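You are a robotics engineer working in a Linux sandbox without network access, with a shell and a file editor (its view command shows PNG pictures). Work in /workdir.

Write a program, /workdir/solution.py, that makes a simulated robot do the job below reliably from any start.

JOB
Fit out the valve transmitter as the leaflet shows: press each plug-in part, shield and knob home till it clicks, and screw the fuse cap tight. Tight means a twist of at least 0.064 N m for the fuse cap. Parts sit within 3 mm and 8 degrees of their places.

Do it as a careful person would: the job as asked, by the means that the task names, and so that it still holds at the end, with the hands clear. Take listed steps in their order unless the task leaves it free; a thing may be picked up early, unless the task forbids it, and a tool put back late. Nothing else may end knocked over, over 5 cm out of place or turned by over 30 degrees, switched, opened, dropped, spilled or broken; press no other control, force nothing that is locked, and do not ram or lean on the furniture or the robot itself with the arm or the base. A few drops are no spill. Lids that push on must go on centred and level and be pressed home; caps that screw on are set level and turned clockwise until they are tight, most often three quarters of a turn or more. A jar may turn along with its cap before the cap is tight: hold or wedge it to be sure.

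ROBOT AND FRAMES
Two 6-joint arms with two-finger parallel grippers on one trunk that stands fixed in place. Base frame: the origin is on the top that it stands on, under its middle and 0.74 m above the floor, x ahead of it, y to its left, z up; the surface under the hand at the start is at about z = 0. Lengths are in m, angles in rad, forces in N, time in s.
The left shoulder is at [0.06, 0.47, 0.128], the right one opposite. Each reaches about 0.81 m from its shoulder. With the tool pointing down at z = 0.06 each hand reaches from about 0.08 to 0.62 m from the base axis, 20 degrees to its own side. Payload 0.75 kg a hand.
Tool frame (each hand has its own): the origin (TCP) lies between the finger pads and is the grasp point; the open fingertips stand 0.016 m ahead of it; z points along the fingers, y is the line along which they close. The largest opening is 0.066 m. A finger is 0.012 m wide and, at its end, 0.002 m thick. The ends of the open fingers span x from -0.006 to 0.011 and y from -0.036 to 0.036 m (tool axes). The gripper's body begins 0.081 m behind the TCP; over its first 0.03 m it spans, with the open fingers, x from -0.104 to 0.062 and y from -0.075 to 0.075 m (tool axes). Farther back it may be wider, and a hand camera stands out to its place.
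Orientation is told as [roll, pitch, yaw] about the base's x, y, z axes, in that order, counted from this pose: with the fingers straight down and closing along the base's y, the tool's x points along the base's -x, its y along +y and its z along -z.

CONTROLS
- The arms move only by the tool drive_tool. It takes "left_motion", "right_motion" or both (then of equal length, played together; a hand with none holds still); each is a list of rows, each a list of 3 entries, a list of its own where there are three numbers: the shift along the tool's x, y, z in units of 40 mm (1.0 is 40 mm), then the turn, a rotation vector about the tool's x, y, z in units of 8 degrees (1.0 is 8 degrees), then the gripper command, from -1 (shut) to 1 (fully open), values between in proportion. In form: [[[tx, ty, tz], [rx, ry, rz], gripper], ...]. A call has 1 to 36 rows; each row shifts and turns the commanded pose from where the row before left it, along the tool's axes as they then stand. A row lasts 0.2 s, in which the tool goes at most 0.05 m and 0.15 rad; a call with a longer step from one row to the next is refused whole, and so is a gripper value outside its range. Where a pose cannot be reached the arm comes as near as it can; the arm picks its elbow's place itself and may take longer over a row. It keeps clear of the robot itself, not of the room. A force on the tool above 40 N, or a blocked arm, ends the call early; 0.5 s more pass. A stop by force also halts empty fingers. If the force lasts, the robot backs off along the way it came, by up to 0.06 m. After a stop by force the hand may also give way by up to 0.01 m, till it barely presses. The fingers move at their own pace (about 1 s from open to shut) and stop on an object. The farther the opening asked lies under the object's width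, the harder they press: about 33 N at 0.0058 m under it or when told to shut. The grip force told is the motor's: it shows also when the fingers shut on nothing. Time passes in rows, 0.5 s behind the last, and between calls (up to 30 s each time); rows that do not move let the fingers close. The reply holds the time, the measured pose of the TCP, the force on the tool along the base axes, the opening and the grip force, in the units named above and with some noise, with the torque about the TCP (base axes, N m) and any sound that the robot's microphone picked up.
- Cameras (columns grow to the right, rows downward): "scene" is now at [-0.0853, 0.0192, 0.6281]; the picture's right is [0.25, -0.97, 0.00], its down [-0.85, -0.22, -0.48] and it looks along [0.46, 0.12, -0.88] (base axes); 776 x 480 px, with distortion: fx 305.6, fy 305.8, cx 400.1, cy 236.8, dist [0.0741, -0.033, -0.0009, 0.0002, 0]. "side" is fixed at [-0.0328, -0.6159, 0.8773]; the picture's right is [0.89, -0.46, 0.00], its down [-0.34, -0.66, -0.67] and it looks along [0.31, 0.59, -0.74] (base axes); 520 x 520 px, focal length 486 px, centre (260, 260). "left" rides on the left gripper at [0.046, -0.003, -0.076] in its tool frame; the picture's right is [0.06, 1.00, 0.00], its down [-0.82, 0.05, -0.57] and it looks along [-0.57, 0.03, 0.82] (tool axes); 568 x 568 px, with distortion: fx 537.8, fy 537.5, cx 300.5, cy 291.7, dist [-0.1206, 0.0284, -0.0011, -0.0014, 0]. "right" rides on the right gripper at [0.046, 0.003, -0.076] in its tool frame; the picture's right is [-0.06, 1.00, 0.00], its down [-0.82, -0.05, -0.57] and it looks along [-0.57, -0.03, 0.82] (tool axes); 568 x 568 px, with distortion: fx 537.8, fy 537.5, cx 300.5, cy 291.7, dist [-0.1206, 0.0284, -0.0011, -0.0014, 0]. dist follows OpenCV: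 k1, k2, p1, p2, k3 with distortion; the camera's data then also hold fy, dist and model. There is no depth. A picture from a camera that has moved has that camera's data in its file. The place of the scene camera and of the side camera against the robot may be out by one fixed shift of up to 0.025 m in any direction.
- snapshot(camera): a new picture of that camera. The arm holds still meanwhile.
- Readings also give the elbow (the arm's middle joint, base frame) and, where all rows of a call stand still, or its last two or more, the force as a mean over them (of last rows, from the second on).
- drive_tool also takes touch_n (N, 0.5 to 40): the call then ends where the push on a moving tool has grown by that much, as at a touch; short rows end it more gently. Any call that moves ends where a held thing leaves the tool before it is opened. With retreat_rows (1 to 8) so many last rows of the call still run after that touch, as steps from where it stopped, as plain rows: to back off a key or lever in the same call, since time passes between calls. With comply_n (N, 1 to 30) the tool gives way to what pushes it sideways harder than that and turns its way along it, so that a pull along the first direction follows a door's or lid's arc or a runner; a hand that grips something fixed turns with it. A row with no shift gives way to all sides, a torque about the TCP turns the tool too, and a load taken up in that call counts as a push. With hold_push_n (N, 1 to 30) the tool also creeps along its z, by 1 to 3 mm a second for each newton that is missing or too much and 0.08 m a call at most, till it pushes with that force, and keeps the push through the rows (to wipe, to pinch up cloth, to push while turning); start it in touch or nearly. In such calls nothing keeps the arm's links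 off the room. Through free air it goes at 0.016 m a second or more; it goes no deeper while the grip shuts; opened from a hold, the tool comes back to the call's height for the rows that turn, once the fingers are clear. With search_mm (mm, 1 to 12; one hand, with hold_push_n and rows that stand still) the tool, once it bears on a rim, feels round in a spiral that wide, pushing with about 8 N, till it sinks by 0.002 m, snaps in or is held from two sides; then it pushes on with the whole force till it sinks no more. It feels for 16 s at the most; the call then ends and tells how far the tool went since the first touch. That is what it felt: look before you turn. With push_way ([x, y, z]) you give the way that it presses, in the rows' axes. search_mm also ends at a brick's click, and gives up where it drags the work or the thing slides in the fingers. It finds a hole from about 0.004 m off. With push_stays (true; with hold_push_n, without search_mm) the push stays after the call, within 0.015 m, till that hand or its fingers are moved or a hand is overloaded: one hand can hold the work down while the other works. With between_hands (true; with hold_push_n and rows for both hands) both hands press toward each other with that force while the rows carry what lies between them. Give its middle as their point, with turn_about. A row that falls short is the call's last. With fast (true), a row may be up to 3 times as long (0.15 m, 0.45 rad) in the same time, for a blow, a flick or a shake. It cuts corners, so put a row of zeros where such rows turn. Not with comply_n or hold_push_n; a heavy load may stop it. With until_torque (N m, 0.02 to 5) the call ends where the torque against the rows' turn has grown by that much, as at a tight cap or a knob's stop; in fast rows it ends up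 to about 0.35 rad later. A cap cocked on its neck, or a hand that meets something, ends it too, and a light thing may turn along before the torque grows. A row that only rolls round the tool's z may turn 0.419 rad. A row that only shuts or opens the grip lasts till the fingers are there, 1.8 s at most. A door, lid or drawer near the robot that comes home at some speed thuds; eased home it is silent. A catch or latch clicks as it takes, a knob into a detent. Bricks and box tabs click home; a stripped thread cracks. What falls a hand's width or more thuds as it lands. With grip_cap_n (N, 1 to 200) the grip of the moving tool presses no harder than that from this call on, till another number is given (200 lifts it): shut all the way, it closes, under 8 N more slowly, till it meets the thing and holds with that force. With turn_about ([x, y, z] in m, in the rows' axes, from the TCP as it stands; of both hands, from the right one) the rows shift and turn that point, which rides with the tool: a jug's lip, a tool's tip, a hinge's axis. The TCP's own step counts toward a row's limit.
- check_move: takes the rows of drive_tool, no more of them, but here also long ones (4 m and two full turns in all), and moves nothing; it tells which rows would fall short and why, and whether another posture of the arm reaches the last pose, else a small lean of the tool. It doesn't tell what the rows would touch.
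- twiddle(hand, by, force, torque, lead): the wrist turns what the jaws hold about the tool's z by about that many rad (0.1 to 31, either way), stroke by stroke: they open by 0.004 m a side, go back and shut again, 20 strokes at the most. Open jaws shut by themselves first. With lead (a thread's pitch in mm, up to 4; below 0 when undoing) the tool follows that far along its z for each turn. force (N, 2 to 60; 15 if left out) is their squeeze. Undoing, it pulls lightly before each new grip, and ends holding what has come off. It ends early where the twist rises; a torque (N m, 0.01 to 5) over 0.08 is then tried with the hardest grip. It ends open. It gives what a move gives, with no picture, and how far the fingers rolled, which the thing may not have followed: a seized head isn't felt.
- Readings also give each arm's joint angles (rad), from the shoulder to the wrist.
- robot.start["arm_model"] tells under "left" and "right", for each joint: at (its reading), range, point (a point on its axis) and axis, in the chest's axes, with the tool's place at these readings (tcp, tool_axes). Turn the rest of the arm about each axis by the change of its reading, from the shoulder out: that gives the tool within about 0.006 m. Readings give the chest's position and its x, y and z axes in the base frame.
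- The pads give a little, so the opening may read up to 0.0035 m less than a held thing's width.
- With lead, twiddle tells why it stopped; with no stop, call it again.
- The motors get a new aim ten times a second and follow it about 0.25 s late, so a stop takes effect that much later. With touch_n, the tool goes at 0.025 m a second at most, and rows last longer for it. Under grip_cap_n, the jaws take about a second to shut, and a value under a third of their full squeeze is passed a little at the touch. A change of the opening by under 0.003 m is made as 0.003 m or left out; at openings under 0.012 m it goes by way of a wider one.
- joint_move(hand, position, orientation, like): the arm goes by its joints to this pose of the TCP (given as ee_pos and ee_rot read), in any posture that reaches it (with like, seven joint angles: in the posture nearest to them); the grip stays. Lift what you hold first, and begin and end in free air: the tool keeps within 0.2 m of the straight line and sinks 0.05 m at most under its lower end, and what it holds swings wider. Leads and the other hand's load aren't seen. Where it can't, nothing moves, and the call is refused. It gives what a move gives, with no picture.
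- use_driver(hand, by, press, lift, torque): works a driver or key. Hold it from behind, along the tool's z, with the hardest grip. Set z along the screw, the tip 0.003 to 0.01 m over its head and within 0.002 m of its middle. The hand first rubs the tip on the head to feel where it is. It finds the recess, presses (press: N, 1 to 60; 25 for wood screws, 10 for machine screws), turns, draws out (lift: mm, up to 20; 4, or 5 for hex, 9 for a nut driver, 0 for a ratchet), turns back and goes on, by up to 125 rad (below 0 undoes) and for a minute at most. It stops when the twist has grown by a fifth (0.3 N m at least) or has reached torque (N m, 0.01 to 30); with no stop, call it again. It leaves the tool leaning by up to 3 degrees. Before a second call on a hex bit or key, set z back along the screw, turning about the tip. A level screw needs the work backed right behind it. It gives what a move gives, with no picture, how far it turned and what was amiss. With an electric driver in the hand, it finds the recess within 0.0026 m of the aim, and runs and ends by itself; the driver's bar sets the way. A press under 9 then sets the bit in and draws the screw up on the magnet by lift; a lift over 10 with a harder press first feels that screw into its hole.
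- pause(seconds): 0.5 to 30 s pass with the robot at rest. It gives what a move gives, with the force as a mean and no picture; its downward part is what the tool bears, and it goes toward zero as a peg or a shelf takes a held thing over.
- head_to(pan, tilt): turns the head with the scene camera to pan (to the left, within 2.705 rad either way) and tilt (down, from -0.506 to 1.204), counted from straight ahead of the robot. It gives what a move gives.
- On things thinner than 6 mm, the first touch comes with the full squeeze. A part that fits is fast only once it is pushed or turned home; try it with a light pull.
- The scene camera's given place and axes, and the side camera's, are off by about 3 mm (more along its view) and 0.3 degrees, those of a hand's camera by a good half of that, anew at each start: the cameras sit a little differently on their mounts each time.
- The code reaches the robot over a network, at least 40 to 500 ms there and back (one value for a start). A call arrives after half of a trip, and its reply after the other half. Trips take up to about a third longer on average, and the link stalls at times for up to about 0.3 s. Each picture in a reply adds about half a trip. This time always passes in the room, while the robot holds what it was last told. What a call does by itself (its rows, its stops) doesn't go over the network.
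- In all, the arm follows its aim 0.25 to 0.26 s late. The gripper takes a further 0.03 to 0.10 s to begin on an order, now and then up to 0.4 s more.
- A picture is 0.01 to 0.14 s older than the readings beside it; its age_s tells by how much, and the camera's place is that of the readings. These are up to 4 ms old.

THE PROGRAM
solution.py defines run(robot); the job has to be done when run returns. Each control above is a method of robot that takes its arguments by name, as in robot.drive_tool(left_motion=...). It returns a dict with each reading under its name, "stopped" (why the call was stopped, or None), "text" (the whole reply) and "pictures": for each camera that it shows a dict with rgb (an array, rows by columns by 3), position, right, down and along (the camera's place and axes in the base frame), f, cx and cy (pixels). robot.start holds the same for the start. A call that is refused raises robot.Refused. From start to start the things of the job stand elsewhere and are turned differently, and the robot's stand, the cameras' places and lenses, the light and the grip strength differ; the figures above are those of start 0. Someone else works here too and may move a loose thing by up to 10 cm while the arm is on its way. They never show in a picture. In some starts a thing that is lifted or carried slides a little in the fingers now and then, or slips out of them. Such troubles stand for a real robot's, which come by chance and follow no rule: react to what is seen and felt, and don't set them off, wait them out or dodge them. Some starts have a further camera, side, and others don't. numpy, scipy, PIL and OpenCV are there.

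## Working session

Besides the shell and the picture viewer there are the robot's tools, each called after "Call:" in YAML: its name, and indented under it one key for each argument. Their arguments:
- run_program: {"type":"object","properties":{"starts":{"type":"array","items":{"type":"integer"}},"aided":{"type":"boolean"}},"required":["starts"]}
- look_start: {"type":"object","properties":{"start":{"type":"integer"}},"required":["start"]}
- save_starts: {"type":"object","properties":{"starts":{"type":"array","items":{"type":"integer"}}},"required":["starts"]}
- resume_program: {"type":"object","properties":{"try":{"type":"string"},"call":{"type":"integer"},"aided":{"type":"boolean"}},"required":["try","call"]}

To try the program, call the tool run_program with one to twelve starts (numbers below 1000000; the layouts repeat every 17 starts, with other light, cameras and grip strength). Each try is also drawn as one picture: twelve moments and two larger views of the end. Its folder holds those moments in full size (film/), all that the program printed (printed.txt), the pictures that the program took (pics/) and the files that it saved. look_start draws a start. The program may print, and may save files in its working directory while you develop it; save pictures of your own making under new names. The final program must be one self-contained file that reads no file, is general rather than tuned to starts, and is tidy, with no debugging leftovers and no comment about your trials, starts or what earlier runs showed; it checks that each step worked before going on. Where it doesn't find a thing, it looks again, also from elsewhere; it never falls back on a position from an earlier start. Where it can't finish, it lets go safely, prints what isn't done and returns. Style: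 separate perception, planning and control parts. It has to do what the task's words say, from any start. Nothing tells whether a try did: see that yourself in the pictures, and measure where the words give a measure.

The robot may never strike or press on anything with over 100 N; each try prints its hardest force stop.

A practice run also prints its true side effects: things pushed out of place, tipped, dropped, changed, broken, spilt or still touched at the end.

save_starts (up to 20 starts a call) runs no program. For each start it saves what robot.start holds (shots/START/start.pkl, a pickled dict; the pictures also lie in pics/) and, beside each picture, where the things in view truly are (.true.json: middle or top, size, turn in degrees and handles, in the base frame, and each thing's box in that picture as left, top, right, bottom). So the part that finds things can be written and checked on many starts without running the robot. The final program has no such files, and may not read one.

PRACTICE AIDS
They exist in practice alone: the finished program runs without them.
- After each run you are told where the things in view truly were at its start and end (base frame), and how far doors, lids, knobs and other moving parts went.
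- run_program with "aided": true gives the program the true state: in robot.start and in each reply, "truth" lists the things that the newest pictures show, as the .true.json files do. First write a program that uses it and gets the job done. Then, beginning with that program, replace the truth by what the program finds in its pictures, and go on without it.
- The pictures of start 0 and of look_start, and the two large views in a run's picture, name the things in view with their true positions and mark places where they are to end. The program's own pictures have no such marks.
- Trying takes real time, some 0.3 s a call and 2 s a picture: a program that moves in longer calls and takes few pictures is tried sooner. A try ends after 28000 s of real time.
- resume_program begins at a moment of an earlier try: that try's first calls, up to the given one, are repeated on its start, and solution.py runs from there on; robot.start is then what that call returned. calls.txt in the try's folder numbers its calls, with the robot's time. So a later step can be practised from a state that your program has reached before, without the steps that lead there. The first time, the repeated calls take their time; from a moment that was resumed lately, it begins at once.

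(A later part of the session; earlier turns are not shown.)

```bash
cd /workdir; for s in 29 32 33; do echo "=== $s"; grep -nE "DROP|askew|GIVE UP|TRUE|not done|Trace|Error" runs/040_start$s/out.txt | cut -c1-220 | head -50; done
```

```text
=== 29
80:   TRUE examine [-6.6 -3.7 -0.6] (90, 136.0) 90.105
86:   TRUE pre #129 [-7.2 -3.5 -0.5] (90, 136.0) 90.086
95:   TRUE ref #139 [-6.6 -3.1 -0.5] (90, 137.0) 90.12
98:   TRUE held #141 [-6.8 -3.5 -0.3] (90, 137.0) 90.033
102:   TRUE held #143 [-3.4 -3.9  0.2] (1, -136.0) 0.382
107:   TRUE held #145 [-3.2 -3.7 -0.3] (1, -136.0) 0.346
120:   TRUE pre #156 [-5.3 -1.4 -1.5] (0, -137.0) 1.921
127:   TRUE ref #165 [-4.8 -0.9 -1.5] (2, -136.0) 1.842
128:DROP red crystal [ 287.3 -310.1   45.3]
141:   askew red crystal [0.68, 0.69, 0.69, 0.78, 0.79]
143:   TRUE askew [-6.2 -1.5 -3.1] (53, -90.0) 66.257
148:   TRUE examine [-6.3 -1.9 -3.1] (53, -90.0) 64.616
154:   TRUE pre #197 [-5.9 -1.9 -2.9] (53, -90.0) 65.252
160:   TRUE ref #205 [-6.2 -2.3 -3.1] (53, -90.0) 64.994
163:   TRUE held #207 [-6.5 -2.2 -4. ] (53, -89.0) 65.333
167:   TRUE held #209 [-7.6  0.4 -1.9] (12, -135.0) 0.033
185:   TRUE pre #225 [-6.  -1.8 -3.3] (42, -137.0) 4.176
191:   TRUE examine [-5.5 -2.3 -1.2] (42, -137.0) 8.014
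204:   askew red crystal [0.5, 0.5, 0.52, 0.52, 0.53]
206:   TRUE askew [-11.6   2.9   1. ] (42, -137.0) 95.979
219:   askew red crystal [0.44, 0.55, 0.55, 0.58, 0.59]
221:   TRUE askew [-5.9 -1.5 -0.4] (42, -137.0) 39.805
224:   TRUE examine [-5.7 -1.3 -0.4] (42, -137.0) 39.532
230:   TRUE pre #274 [-5.7 -1.6 -0.5] (42, -137.0) 39.695
236:   TRUE ref #282 [-5.7 -2.3 -0.5] (39, -131.0) 39.769
239:   TRUE held #284 [-4.7 -2.   0. ] (39, -131.0) 39.639
243:   TRUE held #286 [-5.4 -1.4  0.1] (3, 47.0) 0.365
256:   TRUE pre #297 [-5.  -1.8 -1.6] (0, 47.0) 0.776
263:   TRUE ref #306 [-5.4 -1.4 -1.6] (1, 47.0) 0.78
266:   TRUE held #308 [-4.7 -1.6 -0.4] (1, 46.0) 0.627
270:   TRUE held #310 [-1.8 -1.8 -0.5] (2, -90.0) 0.245
296:   TRUE examine None None 89.864
308:   TRUE pre #340 [-3.5  0.1  0.7] (90, 175.0) 89.987
315:   TRUE ref #348 [-4.  -0.1  0.7] (90, 175.0) 89.97
318:   TRUE held #350 [-4.1 -1.2  0.8] (90, 175.0) 89.929
322:   TRUE held #352 [-3.3 -2.4 -0.9] (1, -120.0) 0.175
334:   TRUE pre #362 [-4.8 -1.1 -1.5] (0, -120.0) 0.36
340:   TRUE ref #370 [-4.2 -1.7 -1.6] (2, -122.0) 0.272
341:DROP yellow crystal [ 285.6 -216.1   45.3]
354:   askew yellow crystal [0.77, 0.83, 0.83, 0.85, 0.87]
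356:   TRUE askew [-5.  -1.  -1.4] (53, -176.0) 60.313
359:   TRUE examine [-5.  -1.  -1.4] (53, -176.0) 60.313
367:   askew yellow crystal [0.15, 0.15, 0.16, 0.16, 0.17]
379:   askew yellow crystal [0.51, 0.53, 0.53, 0.54, 0.54]
381:   TRUE askew [ -3.1  -2.9 -14.8] (53, -176.0) 61.051
389:   TRUE examine [-4.1 -4.9 -6.3] (53, -176.0) 63.424
395:   TRUE pre #442 [ -3.3 -12.8  -6. ] (53, -176.0) 63.634
400:   TRUE pre #444 [ -3.4 -13.3  -5.8] (53, -176.0) 63.244
410:   TRUE pre #457 [-4.6 -4.4 -5.3] (53, -178.0) 65.351
415:   TRUE pre #459 [-4.7 -4.4 -5.3] (53, -178.0) 67.869
=== 32
78:   TRUE pre #119 [6.5 3.5 0.1] (90, 65.0) 90.031
85:   TRUE ref #127 [6.8 3.6 0.2] (90, 65.0) 89.898
88:   TRUE held #129 [ 5.8  2.6 -0.4] (90, 65.0) 89.98
92:   TRUE held #131 [ 5.9  1.1 -0.1] (0, -150.0) 0.205
106:   TRUE pre #143 [ 5.4  1.3 -1.5] (0, -150.0) 2.061
112:   TRUE ref #151 [ 5.5  0.9 -1.6] (0, -150.0) 2.058
113:DROP red crystal [ 277.5 -311.4   43.9]
126:   askew red crystal [0.98, 0.98, 0.98, 1.0, 1.0]
128:   TRUE askew [ 5.1  0.8 -0.4] (90, 130.0) 68.256
133:   TRUE examine [ 5.   0.8 -0.1] (90, 130.0) 67.172
139:   TRUE pre #183 [ 3.9 -0.4 -0. ] (90, 130.0) 70.387
150:   TRUE pre #197 [ 5.9  2.4 -1.4] (80, 127.0) 70.227
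154:   TRUE examine [ 5.7  1.8 -0.7] (80, 127.0) 82.552
160:   TRUE pre #201 [ 6.   1.7 -0.9] (80, 127.0) 84.929
167:   TRUE ref #210 [ 6.3  1.9 -0.9] (81, 127.0) 84.949
170:   TRUE held #212 [ 5.9  2.1 -0.6] (81, 127.0) 84.865
174:   TRUE held #214 [ 7.   2.1 -1. ] (86, 151.0) 90.094
180:   TRUE pre #224 [6.8 2.3 0.4] (90, 150.0) 90.152
188:   TRUE ref #234 [ 7.3  2.5 -0.2] (90, 149.0) 90.546
191:   TRUE held #236 [ 7.4  1.9 -0.5] (90, 149.0) 90.916
195:   TRUE held #238 [ 5.5  1.6 -0.3] (1, 46.0) 0.356
207:   TRUE pre #248 [ 5.4  1.4 -1.5] (0, 46.0) 0.677
213:   TRUE ref #256 [ 5.2  1.6 -1.5] (1, 45.0) 0.668
216:   TRUE held #258 [ 6.   1.4 -1. ] (1, 45.0) 0.794
220:   TRUE held #260 [ 2.5  1.6 -1.2] (1, -90.0) 0.092
240:   TRUE pre #277 [5.3 3.4 0.6] (90, -99.0) 89.992
248:   TRUE ref #286 [5.1 3.3 0.3] (90, -100.0) 89.953
251:   TRUE held #288 [5.4 3.5 0.1] (90, -100.0) 90.153
255:   TRUE held #290 [5.8 1.4 0.1] (0, -120.0) 0.171
267:   TRUE pre #300 [ 5.5  1.6 -1.5] (0, -120.0) 1.228
273:   TRUE ref #308 [ 4.4  1.  -0.8] (1, -120.0) 1.268
274:DROP yellow crystal [ 279.2 -216.3   45.7]
286:   askew yellow crystal [0.93, 0.94, 0.95, 0.95, 0.96]
288:   TRUE askew [ 5.   2.8 -1.2] (0, -121.0) 2.781
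295:   TRUE examine [ 5.1  2.5 -0.6] (0, -121.0) 2.111
301:   TRUE pre #340 [ 5.2  2.  -0.6] (0, -121.0) 1.753
307:   TRUE ref #348 [ 5.1  2.  -0.8] (0, -121.0) 1.797
310:   TRUE held #350 [ 4.8  1.  -0.7] (0, -121.0) 1.713
314:   TRUE held #352 [ 3.1  1.5 -0.4] (2, -90.0) 0.218
342:DROP knob [280.5 -61.6  80.7]
355:   askew knob [1.23, 1.26, 1.26, 1.26, 1.26]
357:   TRUE askew None None 0.414
360:   TRUE examine None None 0.789
394:   TRUE pre #433 [ 6.7  3.8 -0.6] (90, -60.0) 90.102
401:   TRUE ref #441 [ 6.7  3.2 -0.8] (90, -61.0) 89.712
404:   TRUE held #443 [ 6.6  3.2 -0.3] (90, -62.0) 89.325
406:DROP small valve [339.3   5.8  88.2]
420:   askew small valve [1.15, 1.17, 1.18, 1.19, 1.24]
422:   TRUE askew [3.7 1.5 0.4] (13, -60.0) 167.64
429:   TRUE examine [4.1 1.4 0.8] (13, -60.0) 167.346
=== 33
82:   TRUE pre #128 [0.2 2.1 0.1] (90, 81.0) 89.974
89:   TRUE ref #136 [0.4 2.2 0.4] (90, 81.0) 89.779
92:   TRUE held #138 [ 0.5  2.5 -0.3] (90, 81.0) 89.661
96:   TRUE held #140 [ 0.8  0.4 -1.3] (0, -135.0) 0.203
109:   TRUE pre #151 [-0.1  1.5 -1.5] (0, -136.0) 1.266
115:   TRUE ref #159 [-0.   1.4 -1.5] (0, -135.0) 1.279
116:DROP red crystal [ 284.1 -309.9   46.6]
129:   askew red crystal [0.71, 0.71, 0.71, 0.72, 0.72]
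131:   TRUE askew [ 0.   1.1 -1.5] (58, -166.0) 59.338
136:   TRUE examine [-0.   1.3 -1.2] (58, -166.0) 58.768
142:   TRUE pre #191 [-0.1  0.8 -1.3] (58, -166.0) 59.17
148:   TRUE ref #199 [-0.2  1.  -0.2] (59, -166.0) 59.202
151:   TRUE held #201 [-0.5  0.7 -0.9] (59, -166.0) 59.206
155:   TRUE held #203 [-3.8  0.6 -0.6] (0, 90.0) 0.201
176:   TRUE pre #220 [-2.2  0.5  0.7] (90, -89.0) 89.984
186:   TRUE ref #231 [-2.5  0.8  0. ] (90, -89.0) 90.088
189:   TRUE held #233 [-2.7  0.4 -1.1] (90, -89.0) 90.046
193:   TRUE held #235 [-8.3  1.8 -1.1] (90, 30.0) 89.931
199:   TRUE pre #245 [-7.1  1.9  0.3] (90, 30.0) 90.125
208:   TRUE ref #255 [-7.1  1.9 -0.1] (90, 30.0) 90.387
211:   TRUE held #257 [-7.8  1.9 -0.3] (90, 30.0) 90.208
215:   TRUE held #260 [-2.7  0.6  0.3] (1, 90.0) 0.42
243:DROP knob [286.8 -60.3  81.7]
257:   askew knob [1.23, 1.28, 1.31, 1.31, 1.31]
259:   TRUE askew None None 0.744
262:   TRUE examine None None 0.782
296:   TRUE pre #344 [0.6 2.5 0.3] (90, 12.0) 90.299
305:   TRUE ref #354 [ 0.8  2.6 -0.7] (90, 11.0) 89.961
308:   TRUE held #356 [ 0.7  2.8 -0.1] (90, 10.0) 89.24
310:DROP small valve [346.4   5.9  89.2]
324:   askew small valve [1.17, 1.18, 1.21, 1.25, 1.29]
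326:   TRUE askew [-2.3  1.3  1.9] (0, -62.0) 178.141
333:   TRUE examine [-3.   2.   1.2] (0, -62.0) 179.689
339:   TRUE pre #392 [-0.6  2.2  0.6] (90, -123.0) 90.119
346:   TRUE ref #400 [-1.   1.9  0.1] (90, -123.0) 89.947
349:   TRUE held #402 [-1.   2.3 -0.3] (90, -124.0) 89.55
353:   TRUE held #404 [-2.8  0.5 -0.8] (2, -65.0) 2.443
360:   TRUE held #409 [-3.2  1.1 -0.8] (13, -68.0) 7.013
365:   TRUE held #411 [-2.3  0.6 -1.3] (15, -69.0) 3.351
374:   TRUE held #416 [1.6 0.4 1.6] (75, 175.0) 89.136
382:   TRUE examine [ 1.3  0.3 -0.6] (90, -119.0) 89.999
388:   TRUE pre #429 [ 1.8  0.2 -0.4] (90, -119.0) 89.94
394:   TRUE ref #437 [ 1.5  0.6 -0.6] (90, -119.0) 89.733
397:   TRUE held #439 [ 1.9  0.8 -0.8] (90, -120.0) 89.475
401:   TRUE held #441 [-2.1  0.2 -0.5] (2, -35.0) 0.758
421:   TRUE held #459 [-2.7  0.5 -0.2] (3, -35.0) 0.923
442:   TRUE held #478 [-2.   1.2 -0.7] (3, -35.0) 1.178
463:   TRUE held #497 [-1.7  1.3 -0.5] (4, -35.0) 1.622
484:   TRUE held #516 [-2.1  1.2 -0.6] (4, -35.0) 1.325
505:   TRUE held #535 [-2.2  0.4  0. ] (7, -34.0) 1.19
```

```bash
cd /workdir; sed -n '341,440p' runs/040_start29/out.txt | grep -v "^ *look\|^ *tune" | cut -c1-200 | head -90; echo ======; sed -n '406,440p' runs/040_start32/out.txt | cut -c1-200
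```

```text
DROP yellow crystal [ 285.6 -216.1   45.3]
TROUBLE the yellow crystal has slipped out of the fingers
travel right 2 None [ 0.7 -2.8  2.7 -1.8  0.2  2.8]
travel right 2 None [-0.3 -6.1  0.7  1.4  3.  -0.1]
travel right 2 None [-0.8 -0.8  2.2 -0.9  1.7 -1. ]
travel right 2 None [ 1.8 -2.2 -5.4 -2.2  0.9  1.7]
search (array([ 0.3, -0.2,  0.1]), 4, {'yellow crystal': 1}) [([0.283, -0.213, 0.015], 53)]
travel right 2 None [ 1.2 -1.6 -2.2 -1.2 -3.   1. ]
travel right 2 None [ 1.7 -2.7 -0.5 -0.4  5.2  0.9]
travel right 2 None [ 0.2 -0.2  0.3  2.  -2.6 -2.4]
travel right 2 None [ 2.4  1.7 -7.2 -2.9  8.4  2.8]
travel left 2 None [ -0.9 -13.    1.9   5.3   2.4  -5.3]
travel left 2 None [-1.2 -2.  -0.7  7.1  0.8  1.7]
   askew yellow crystal [0.77, 0.83, 0.83, 0.85, 0.87]
   way round yellow crystal -0.417 0.0 0.833
   TRUE askew [-5.  -1.  -1.4] (53, -176.0) 60.313
travel left 2 None [  3.9 -11.8  19.8  -2.5 -10.9   6. ]
   track [50.  50.3 48.3 49.9] [array([-0.4,  0.3, -0.1]), array([-0.3,  0.4,  2.1]), array([-0.8,  0.3, -2.6]), array([-0.5,  0.3, -0.2])]
   TRUE examine [-5.  -1.  -1.4] (53, -176.0) 60.313
   examine yellow crystal 0.0 1
travel left 2 None [ -1.6   4.9 -10.7   4.4   4.9  -0.5]
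travel left 2 None [ 2.5 -1.5  0.7 -2.7 -1.5  5.6]
travel left 2 None [ 5.2 -0.   2.  -3.3 -7.6  2.9]
travel right 2 None [ 0.2  3.2 -3.5  1.1  2.5  0.4]
travel right 2 None [-1.7 -3.1  1.4 -0.5  1.7 -2.7]
travel right 2 None [ 1.8 -7.4  2.5 -1.4 -0.3  3. ]
   askew yellow crystal [0.15, 0.15, 0.16, 0.16, 0.17]
travel right 2 None [ 1.3 -0.3 -0.7  2.6  2.  -3.8]
travel right 2 None [-3.7 -3.  -4.2  0.8  0.8 -6. ]
travel right 2 None [-0.1 -7.6 11.7  1.2 -3.5  3.4]
travel right 2 None [ 1.5 -4.1 -0.7 -3.5 -1.7 -2.1]
search (array([ 0.3, -0.2,  0. ]), 4, {'yellow crystal': 1}) [([0.283, -0.213, 0.015], 53)]
travel right 2 None [-3.3 -0.1 -1.4 -2.9 -3.4 -7. ]
travel right 2 None [-1.5  0.3  0.2 -0.6  1.3 -0.1]
travel right 2 None [ -3.8  -0.7  -3.5   7.2  -1.7 -10.5]
travel right 2 None [-1.   2.1 -1.9 -1.1  0.7 -5.1]
travel left 2 None [-1.  -1.2 -5.   5.3  4.9 -6. ]
travel left 2 None [ -1.7  -1.4   2.   17.3  -2.4 -12.1]
   askew yellow crystal [0.51, 0.53, 0.53, 0.54, 0.54]
   way round yellow crystal -0.078 0.466 0.609
   TRUE askew [ -3.1  -2.9 -14.8] (53, -176.0) 61.051
travel left 2 None [ 0.5 -2.4 -1.7 -0.5  3.1  0. ]
travel left 2 None [ 1.2  4.6 -6.2 -2.2 -2.   6.8]
travel right 2 None [-3.4 -4.5 -2.4 -3.   6.8  3.5]
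   track [46.4 54.8 56.5 52. ] [array([3.3, 0.2, 4. ]), array([ 3.9,  1.1, 16.3]), array([ 4. ,  0.8, 12.6]), array([ 4.1,  0.9, 20.8])]
   track [52.2 51.5 52.3 52.6] [array([-0.1,  1.4,  0.6]), array([-0.1,  1.6,  0.5]), array([-0.2,  1.4, -1.5]), array([0.2, 1.5, 2.7])]
   track [20.1 30.5 30.9 41.6] [array([ 1.3, -2.4, -0.4]), array([2.9, 5.7, 7.5]), array([2.2, 5.8, 2.9]), array([ 2.6, 13.3, 17.2])]
   track [58.  54.8 57.8 51.4] [array([ 1.2, -0.8,  2.2]), array([ 1.6, -0.7,  6.5]), array([ 1.4, -0.8,  3.9]), array([ 1.9, -1.1, 11.1])]
   TRUE examine [-4.1 -4.9 -6.3] (53, -176.0) 63.424
   examine yellow crystal 0.826 4
MOVE #440 t=1308.4 yellow crystal racked [ 287.2 -209.9   22.2] right tau 15 [13.   0.  30.5] -> fitted [288.3  59.5  54. ] cost 17.272 35.0 35.0 cpu 355
travel right 2 None [-4.9 -5.9 -0.2  2.6  4.9 -7.8]
   track [50.7 56.8 50.8 57.3] [array([-0.3,  1.1, -1.6]), array([-0.4,  7.7, -4. ]), array([-2.1,  7.4,  3.2]), array([-0.8,  7.9, -0.4])]
   before grasp 0.573 0.785 [  3.4   0.2  -7.3   6.1  -4.3 -30.5]
   TRUE pre #442 [ -3.3 -12.8  -6. ] (53, -176.0) 63.634
MOVE #442 t=1321.9 yellow crystal racked [ 286.4 -201.9   21.8] right tau 15 [13.   0.  30.5] -> fitted [288.3  59.5  54. ] cost 17.11 35.0 35.0 cpu 359
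travel right 2 None [-0.5 -3.8  5.  -1.2  0.6  0.4]
   track [57.7 56.  52.2 58. ] [array([ 0.1,  0.4, -0.5]), array([ 0.7,  0.8, -4.3]), array([-1. , -0.1,  3.4]), array([ 0.2,  0.9, -0.8])]
   before grasp 0.577 0.804 [-0.1 -0.2 -0.5 -5.8  7.3 -6.9]
   TRUE pre #444 [ -3.4 -13.3  -5.8] (53, -176.0) 63.244
travel right 2 None [-6.6 -6.9  9.5  1.2  7.  -1.4]
   settle [-1.  -0.3 -0.2  1.7  3.3 -0.5] [-0.7 -0.5  3.1  2.7  2.2 -1.3]
   settle [ 0.  -0.2 -0.   1.6  3.1  1. ] [-2.4  1.7 -1.1 -2.1  4.4  1.1]
   shut 0.0 19.0 [ 0.  -0.2 -0. ] [-0.8  0.1  1.3]
TROUBLE the fingers have missed the yellow crystal
MOVE #454 t=1347.0 yellow crystal racked [ 286.5 -201.5   21.7] right tau -20 [-10.    0.   30.5] -> fitted [288.3  59.5  54. ] cost 17.68 35.0 35.0 cpu 362
travel right 2 None [-0.1 -3.2 -2.1  0.3  2.  -1.8]
   track [38.  54.6 54.1 54.1] [array([ 0.7,  0. , -1.1]), array([ 1.2, -8.9, -0.7]), array([ 1.4, -8.8,  1.3]), array([ 1. , -8.9, -2.5])]
   before grasp 0.546 0.667 [  4.1   0.7   7.7   8.6  36.2 -14.3]
   TRUE pre #457 [-4.6 -4.4 -5.3] (53, -178.0) 65.351
MOVE #457 t=1359.0 yellow crystal racked [ 287.7 -210.4   21.1] right tau -20 [-10.    0.   30.5] -> fitted [288.3  59.5  54. ] cost 17.974 35.0 35.0 cpu 366
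travel right 2 None [ 3.5  0.4 -2.6 -5.3 -2.5  7.6]
   track [57.3 58.3 55.7 58. ] [array([ 0.1, -0. , -0.3]), array([ 0.1,  0. , -0.2]), array([ 0.3, -0. ,  1.6]), array([-0. ,  0. , -1.9])]
   before grasp 0.573 0.727 [ -0.4   0.1   0.    0.5  44.  -17.2]
   TRUE pre #459 [-4.7 -4.4 -5.3] (53, -178.0) 67.869
   settle [-0.7 -0.3 -0.7 -5.6 -0.8  0.3] [ 3.  -1.8  1.6 -4.7 -5.2  4.7]
   settle [-0.8 -0.2  0.2 -0.7 -0.6 -0.1] [ 1.  -3.2  2.7 -0.1 -1.3  0.6]
   shut 0.0 19.0 [-0.8 -0.2  0.2] [-0.9 -0.3  0.1]
TROUBLE the fingers have missed the yellow crystal
MOVE #468 t=1381.8 yellow crystal racked [ 287.8 -210.4   21. ] right tau 15 [13.   0.  30.5] -> fitted [288.3  59.5  54. ] cost 21.708 35.0 35.0 cpu 370
travel right 2 None [ 3.9 -5.3 -1.9 -2.1 -1.3  6.3]
   track [47.7 48.2 47.  49.8] [array([-0.6,  3.5, -0.7]), array([-0.3, 11.9, -4.1]), array([-0.9, 11.7, -0.1]), array([-1.6, 10.9,  2.4])]
   before grasp 0.477 0.588 [   4.3    0.2   -2.7  -14.4 -179.6  -17.6]
   TRUE pre #471 [-4.1 -8.  -6.5] (53, -178.0) 78.183
GIVE UP the yellow crystal could not be fitted
STEP 16 knob #471 clicks 0
MOVE #471 t=1393.8 knob standing [ 354.5 -485.4   11.3] right tau 0 [-3.  0. 23.] -> fitted [287.1 -58.5  55.6] cost 10.55 39.5 39.5 cpu 377
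travel right 3 None [ 6.1 -0.4  0.2  0.2  2.5  3.1]
   track [53.  52.9] [array([0.4, 0.7, 0. ]), array([ 0.4,  0.7, -0. ])]
   before grasp 0.53 0.454 [ 0.4  0.7  1.1 -0.2 -0.1  0. ]
======
DROP small valve [339.3   5.8  88.2]
TROUBLE the small valve has slipped out of the fingers
travel right 2 None [-0.1 -0.6  1.  -0.3 -5.3  0.4]
travel left 2 None [ 2.8 -0.5  0.6  0.7 -0.4  2.2]
travel left 2 None [-2.7 -5.4  2.3 -0.   0.9  1.2]
travel left 2 None [-0.  -4.   9.   1.3 -3.4 -4.8]
travel left 2 None [ 2.9 -1.7  4.8 -5.5 -3.4  4.2]
search (array([0.3, 0. , 0.1]), 4, {'small valve': 1}) [([0.204, -0.302, 0.01], 90), ([0.183, -0.122, 0.01], 90), ([0.341, 0.011, 0.08], 13)]
travel left 2 None [ 0.8 -9.  13.7 -0.2 -6.  -3.8]
travel left 2 None [ -0.1 -10.4   0.9   0.9   3.9   1.8]
travel left 2 None [ 0.4 -4.5 13.6  1.  -7.7  3.4]
travel left 2 None [ 1.8 -0.6 -2.1  0.5 -3.   0.8]
travel right 2 None [ 2.1  0.9 -3.   0.8 -1.1  1.9]
travel right 2 None [-0.9  5.5 -1.6 -1.8 -7.8  5.2]
   askew small valve [1.15, 1.17, 1.18, 1.19, 1.24]
   way round small valve 0.25 1.24 0.839
   TRUE askew [3.7 1.5 0.4] (13, -60.0) 167.64
travel right 2 None [-0.9 -1.9 -5.4  3.   2.  -2. ]
travel right 2 None [ 0.   6.1 -0.7 -2.6  1.2 -0.2]
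   track [59.5 66.2] [array([-0.2, -0.3,  0.2]), array([ 0.1, -7.1,  0.5])]
   track [47.8 48.1] [array([-0.5,  0.6, -0.2]), array([-0.7,  0.7, -0.3])]
   track [46.4 45.9] [array([-0.1,  0.3,  0.2]), array([ 2.1, -4.4,  0.1])]
   track [59.7 53.6] [array([ 0.1, -0.7, -0.3]), array([-0.8,  0.1, -0.1])]
   TRUE examine [4.1 1.4 0.8] (13, -60.0) 167.346
   examine small valve 1.161 4
MOVE #477 t=1353.4 small valve lying [ 196.5 -300.6   10. ] right tau -60 [-8.   0.  35.7] -> fitted [338.8   5.5  56.5] cost 12.38 37.0 37.0 cpu 334
travel right 4 None [ 4.2  3.5 -4.9  0.  -0.5 -1.7]
   track [52.2 52.1 51.7 40.2] [array([ 0.4,  0.2, -0.3]), array([ 0.4,  0.2, -0.3]), array([0.3, 0.2, 0.2]), array([-0.6, -0.1, -6.8])]
   before grasp 0.522 1.051 [ 0.1 -0.3  0.1  5.6 -0.7 -0. ]
   TRUE pre #479 [5.9 1.4 0.1] (90, 23.0) 90.206
   way round small valve 0.417 1.041 0.783
   settle [-0.2 -0.2  0.2 -1.2 -1.5 -0.7] [ 1.4 -0.5  0.3 -0.7  1.7  2.5]
   settle [-0.3 -0.5 -0.2  2.9  1.  -1.7] [-1.  -2.7  3.3  1.7 -3.2  0.2]
   shut 19.4 21.0 [-0.3 -0.5 -0.2] [-0.2 -0.3 -0.2]
   in hand 0.467 [-0.6 -0.   0.1 -1.2 -5.3 -0. ]
```

```bash
cd /workdir; cat src/w_job.py src/t_crew.py
```

```text
# ======================================================================
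# The job
# ======================================================================

MOST_MOVES = 16
MOST_LOOKS, MOST_SEARCHES = 4, 2


class Job:
    def __init__(self, robot):
        self.crew = Crew(robot)
        self.bench = self.crew.bench
        self.planner = Planner(self.bench)

    def survey(self):
        self.crew.find_fixtures()
        self.crew.search(earlier=self.crew.calibrate())

    def find(self, name):
        """Makes sure that the parts gone missing are found again, and that one of a kind is at hand."""
        bench = self.bench
        for searches in itertools.count():
            for _ in range(MOST_LOOKS):
                if bench.last_seen:
                    kind, point = bench.last_seen.pop()
                    self.crew.search(point)
                    self.crew.search_fixtures(kind, point)
            bench.last_seen.clear()
            if any(part.kind.name == name for part in bench.loose_parts()):
                return
            if searches == MOST_SEARCHES:
                raise Trouble("no %s is to be found" % name)
            self.crew.search()
            bench.phantoms.clear()
            if searches:
                self.crew.search_fixtures(KINDS[name])

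    def fit_one(self, name):
        """Brings a part of a kind to a seat, moving it or others about as it takes."""
        searches = 0
        for _ in range(MOST_MOVES):
            self.find(name)
            for part in self.bench.loose_parts():
                if part.kind.name == name and part.certainty < 0.2 and part.posture != "racked":
                    self.crew.examine(part)
            if self.bench.last_seen:
                continue
            move = self.planner.next_move()
            if move is None:
                trace("NO MOVE")
                searches += 1
                if searches > MOST_SEARCHES:
                    break
                self.planner.setbacks.clear()
                self.crew.search()
                continue
            try:
                if isinstance(move, Nudge):
                    trace("DRAG", move.part.kind.name, move.side, move.run * 1e3, move.tool[:3] * 100)
                    nudge_part(self.crew, self.planner, move)
                else:
                    trace("MOVE", move)
                    Handling(self.crew, self.planner, move).carry_out()
            except Trouble as trouble:
                trace("TROUBLE", trouble)
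            part = move.part
            if part.posture == "fitted":
                if self.secure(part):
                    return part
                part.posture = "racked"
        raise Trouble("the %s could not be fitted" % name)

    def secure(self, part):
        """Sees to it that a part which has no latch to be heard is in place for good; says whether it is."""
        if part.kind.name == "fuse cap":
            return tighten_cap(self.crew, part)
        return part.seat.clicks or self.crew.is_seated(part)

    def refasten(self, near):
        """Presses the parts round a seat home again if one of them has been heard to come loose."""
        fitted = [part for part in self.bench.parts if part.posture == "fitted" and part.kind.name in PRESSES]
        topmost = {(part.seat.x, part.seat.y): part for part in sorted(fitted, key=lambda part: part.middle[Z])}
        for part in sorted(topmost.values(), key=lambda part: np.hypot(part.seat.x - near.x, part.seat.y - near.y))[:4]:
            if self.crew.unexplained_clicks() < 0:
                trace("REFASTEN", part.kind.name)
                press_home(self.crew, self.planner, part)
        if self.crew.unexplained_clicks() < 0:
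            raise Trouble("a part near the %s has come loose" % near.kind)

    def fit_all(self):
        open_seats = self.planner.open_seats
        while open_seats:
            trace("STEP", self)
            part = self.fit_one(open_seats[0].kind)
            self.refasten(part.seat)
            open_seats.remove(part.seat)

    def stand_down(self):
        for side in SIDES:
            try:
                self.crew.park(side)
            except Trouble as trouble:
                print("Stopped: %s." % trouble)


def run(robot):
    job = Job(robot)
    try:
        job.survey()
        job.fit_all()
    except (Trouble, robot.Refused) as trouble:
        print("Stopped: %s." % trouble)
        print("Not done: " + ", ".join(seat.kind for seat in job.planner.open_seats))
    job.stand_down()


# ======================================================================
# Control: moving about and looking
# ======================================================================

TRAVEL_HEIGHT = 0.026


class Trouble(Exception):
    """A step did not work out."""


class Crew:
    """Both arms, with their cameras, at the bench."""

    def __init__(self, robot):
        self.robot = robot
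        self.bench = Bench()
        self.arms = {side: Arm(robot, side) for side in SIDES}
        self.last_pictures = {}

    def space(self, side, without=(), height=None, other_q=None):
        """An arm's free space; unless told otherwise it keeps above whatever may lie on the table unseen."""
        arm, other = self.arms[side], self.arms[OTHER_SIDE[side]]
        if height is None:
            height = TRAVEL_HEIGHT if self.bench.surveyed else UNKNOWN_HEIGHT
        return FreeSpace(arm.kinematics, arm.offsets, height, self.bench.solids(without), other.q if other_q is None else other_q)

    def travel(self, side, goal, load=NO_LOAD, without=()):
        arm = self.arms[side]
        opening = arm.opening
        for _ in range(3):
            space = self.space(side, without)
            start = np.clip(arm.q, space.low + 0.002, space.high - 0.002)
            corners = PathFinder(space, start, goal, arm.opening, load).find()
            if corners is None:
                raise Trouble("no free way for the %s arm" % side)
            stopped = arm.follow(np.concatenate([joint_line(a, b) for a, b in zip(corners, corners[1:])]))
            trace("travel", side, len(corners), stopped, (arm.q - goal) * 1e3)
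            if len(load) and arm.opening < opening - 0.004:
                raise Trouble("the %s hand has lost its load" % side)
            if not stopped and np.abs(arm.q - goal).max() < 0.04:
                return
            arm.relax()
        raise Trouble("the %s arm does not get through" % side)

    def park(self, side):
        if joint_distance(self.arms[side].q, PARKED[side]) > 0.15:
            self.travel(side, PARKED[side])

    def snap(self, side):
        arm = self.arms[side]
        picture = Picture(self.robot.snapshot(camera=side)["pictures"][side], side, arm.read_q, arm.opening)
        self.bench.calibration.place(picture)
        self.bench.note_table_colour(picture)
        self.last_pictures[side] = picture
        return picture

    def tour(self, side, postures):
        """Takes a picture in each of the postures that the arm gets to."""
        pictures = []
        for q in nearest_first(self.arms[side].q, postures):
            try:
                self.park(OTHER_SIDE[side])
                self.travel(side, q)
                self.arms[side].open_to(FULL_OPENING)
                pictures.append(self.snap(side))
            except Trouble:
                continue
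        return pictures

    def head_picture(self, pan, tilt):
        self.robot.head_to(pan=pan, tilt=tilt)
        return Picture(self.robot.snapshot(camera="scene")["pictures"]["scene"])

    def find_fixtures(self):
        """Finds the chassis and the leaflet with the head's camera."""
        mounts = {side: inverse(arm.read_pose) @ camera_pose(self.robot.start["pictures"][side])
                  for side, arm in self.arms.items()}
        for side, arm in self.arms.items():
            arm.relax()
            self.park(side)
        for pan, tilt in ((0.04, 0.85), (0.25, 0.95), (-0.2, 0.75), (0.0, 1.05)):
            picture = self.head_picture(pan, tilt)
            chassis = find_chassis(picture)
            if chassis is None:
                continue
            anchor_head_picture(picture, chassis)
            leaflet = find_leaflet(picture, chassis)
            if leaflet is not None:
                self.bench.calibration, self.bench.leaflet = Calibration(mounts, chassis), leaflet
                return
        raise Trouble("the transmitter and its leaflet are not to be seen")

    def calibrate(self):
        """Looks at the chassis from many sides to learn where the hands really are; gives the pictures."""
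        bench, pictures, lacking = self.bench, [], SIDES
        leaflet_from_chassis = inverse(bench.chassis) @ bench.leaflet
        for _ in range(3):
            for side in lacking:
                taken = [PARKED[side]] + [picture.read_q for picture in pictures if picture.side == side]
                self.park(OTHER_SIDE[side])
                views = calibration_views(self.space(side), bench.calibration.mounts[side], bench.chassis, 9, taken)
                pictures += self.tour(side, views)
            agreeing = bench.calibration.learn(pictures)
            trace("calibration", agreeing, to_vector(bench.chassis) * 1e3, bench.calibration.numbers[3:] * 1e3)
            lacking = [side for side in SIDES if agreeing[side] < 7]
            if not lacking:
                bench.leaflet = bench.chassis @ leaflet_from_chassis
                for side, arm in self.arms.items():
                    arm.offsets, arm.kinematics = bench.calibration.offsets[side], bench.calibration.kinematics[side]
                return pictures
        raise Trouble("the hand cameras do not agree on where the transmitter is")

    def scan(self, points, times, earlier=()):
        """Takes pictures from above until each of the points has been seen so many times."""
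        bench, views, sights = self.bench, [], []
        wanted = np.full(len(points), times)
        for picture in earlier:
            wanted -= in_sight(picture, picture.pose[None], points, bench.screens())[0]
        targets = np.unique(np.round(points[:, :2] / 0.08), axis=0) * 0.08
        cameras = np.concatenate([camera_ring((x, y, 0), (0.33,), (0, 20), 4, 6) for x, y in targets])
        for side in SIDES:
            space = self.space(side, (), UNKNOWN_HEIGHT, PARKED[OTHER_SIDE[side]])
            own = cameras[cameras[:, Y, 3] * np.sign(SHOULDER[side][Y]) > -0.05]
            poses, postures = reachable_views(space, bench.calibration.mounts[side], own)
            views += [(pose, (side, q)) for pose, q in zip(poses, postures)]
            lens = self.last_pictures[side]
            lens.opening = FULL_OPENING
            lens.block_fingers(bench.calibration.mounts[side])
            sights.append(in_sight(lens, poses, points, bench.screens()))
        chosen = covering_views(views, np.concatenate(sights), wanted, 8)
        order = sorted(SIDES, key=lambda side: -joint_distance(self.arms[side].q, PARKED[side]))
        return [picture for side in order for picture in self.tour(side, [q for s, q in chosen if s == side])]

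    def look_closely(self, point, direction, screens):
        """A close picture of a point from about a direction, in a list; empty if none can be had."""
        spaces = [self.space(side, (), UNKNOWN_HEIGHT, PARKED[OTHER_SIDE[side]]) for side in SIDES]
        postures = {side: arm.q for side, arm in self.arms.items()}
        view = close_view(spaces, self.bench.calibration.mounts, point, direction, screens, postures)
        return self.tour(view[0], [view[1]]) if view else []

    def examine(self, part, earlier=()):
        """Looks closely at a part from two sides, to see whether it is there and which end is its foot."""
        screens, pictures = self.bench.screens_round(part), list(earlier)
        ways = unit((part.middle - self.bench.chassis[:3, 3]) * (1, 1, 0)) if part.is_upright else part.pose[:3, Z]
        for height, way in ((-0.002, -1), ((part.kind.height + 2) * MM, 1)):
            end = part.middle if part.is_upright else (part.pose @ (0, 0, height, 1))[:3]
            direction = unit(way * ways + (0.8 if part.kind.name == "shield" else 2) * UP)
            pictures += self.look_closely(end, direction, screens)
        seen, lead = relocate(part, pictures, screens), 1
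        if seen.score < SURE_SCORE and part.posture != "racked":
            rival = find_near(part, pictures, self.bench)
            seen = rival if rival.score > seen.score + 0.15 else seen
        if part.posture != "racked" and (part.posture != "standing" or part.kind.lies):
            seen, lead = right_way_round(seen, pictures, screens)
        trace("PIC", "examine", pictures, [(part.kind.outline, seen.pose), (part.kind.marks, seen.pose)])
        trace("   examine", part.kind.name, seen.score, len(pictures))
        if seen.score < LEAST_SCORE:
            self.bench.write_off(part)
        else:
            part.pose, part.posture, part.score, part.certainty = seen.pose, seen.posture, 1.0, min(2 * abs(lead), 1)

    def is_seated(self, part):
        """Looks whether a part stands where it should on the chassis."""
        screens, top = self.bench.screens_round(part), (part.pose @ (0, 0, part.kind.height * MM, 1))[:3]
        for bearing in (np.pi, 2.0, -2.0):
            pictures = self.look_closely(top, unit(spin(Z, bearing)[:3, X] + UP), screens)
            prior = pose_prior(part.kind, part.pose, part.pose, (0.001, 0.001, 0.002, 0.03, 0.03, 0.03))
            pose, seen = fit_views(pictures, part.kind.outline, part.pose, prior, (3, 2, 1.4, 1), screens)
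            score = likeness(part.kind, pictures, seen, screens)
            trace("PIC", "seated", pictures, [(part.kind.outline, pose)])
            trace("   seated", part.kind.name, score, to_vector(inverse(part.pose) @ pose) * 1e3)
            if score > LEAST_SCORE and is_near(part.pose, pose, 0.0028, 0.12):
                return True
        return False

    def unexplained_clicks(self):
        """How many more latches have been heard to take than there are parts known to be latched."""
        latched = sum(part.posture == "fitted" and part.seat.clicks for part in self.bench.parts)
        return sum(arm.clicks for arm in self.arms.values()) - latched

    def search(self, around=None, earlier=()):
        """Looks for the parts that are lacking near a point; without one, takes stock of the whole table afresh."""
        bench = self.bench
        points = bench.open_table(0.02)
        if around is None:
            bench.parts = [part for part in bench.parts if part.posture in ("fitted", "racked")]
            bench.surveyed = False
        else:
            points = points[np.linalg.norm((points - around)[:, :2], axis=1) < 0.17]
        pictures = list(earlier) + self.scan(points, 2, earlier)
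        view = TopView(pictures, points.min(0) - 0.02, points.max(0) + 0.02, bench.screens())
        for any_posture in (False, True) if earlier else (True,):
            bench.parts += find_parts(view, pictures, bench, any_posture)
        bench.surveyed = True
        for part in bench.loose_parts():
            if part.score < SURE_SCORE:
                self.examine(part)
        trace("search", around, len(pictures), dict(bench.lacking()), [(p.kind.name, p.posture, round(p.score, 2)) for p in bench.loose_parts()])

    def search_fixtures(self, kind, around=None):
        """Looks for a part that is lacking on top of the racks and the chassis, near a point or all over."""
        bench, screens = self.bench, self.bench.screens_round(None)
        for low, high in RACKS + [FOOTPRINT]:
            grid = np.meshgrid(*[np.arange(a + 5, b, 15) for a, b in zip(low[:2], high[:2])], high[Z] + 8)
            points = move_points(bench.chassis, np.stack(grid, -1).reshape(-1, 3) * MM)
            if around is not None:
                points = points[np.linalg.norm((points - around)[:, :2], axis=1) < 0.08]
            if len(points) and kind.name in bench.lacking():
                pictures = self.scan(points, 5)
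                view = TopView(pictures, points.min(0) - 0.025, points.max(0) + 0.025, screens, points[0, Z] - 0.008)
                part = find_askew(kind, view, pictures, bench)
                if part:
                    trace("PIC", "askew", pictures, [(part.kind.outline, part.pose), (part.kind.marks, part.pose)])
                    bench.parts.append(part)
                    self.examine(part, best_pictures(pictures, part.middle, screens, 2))
```

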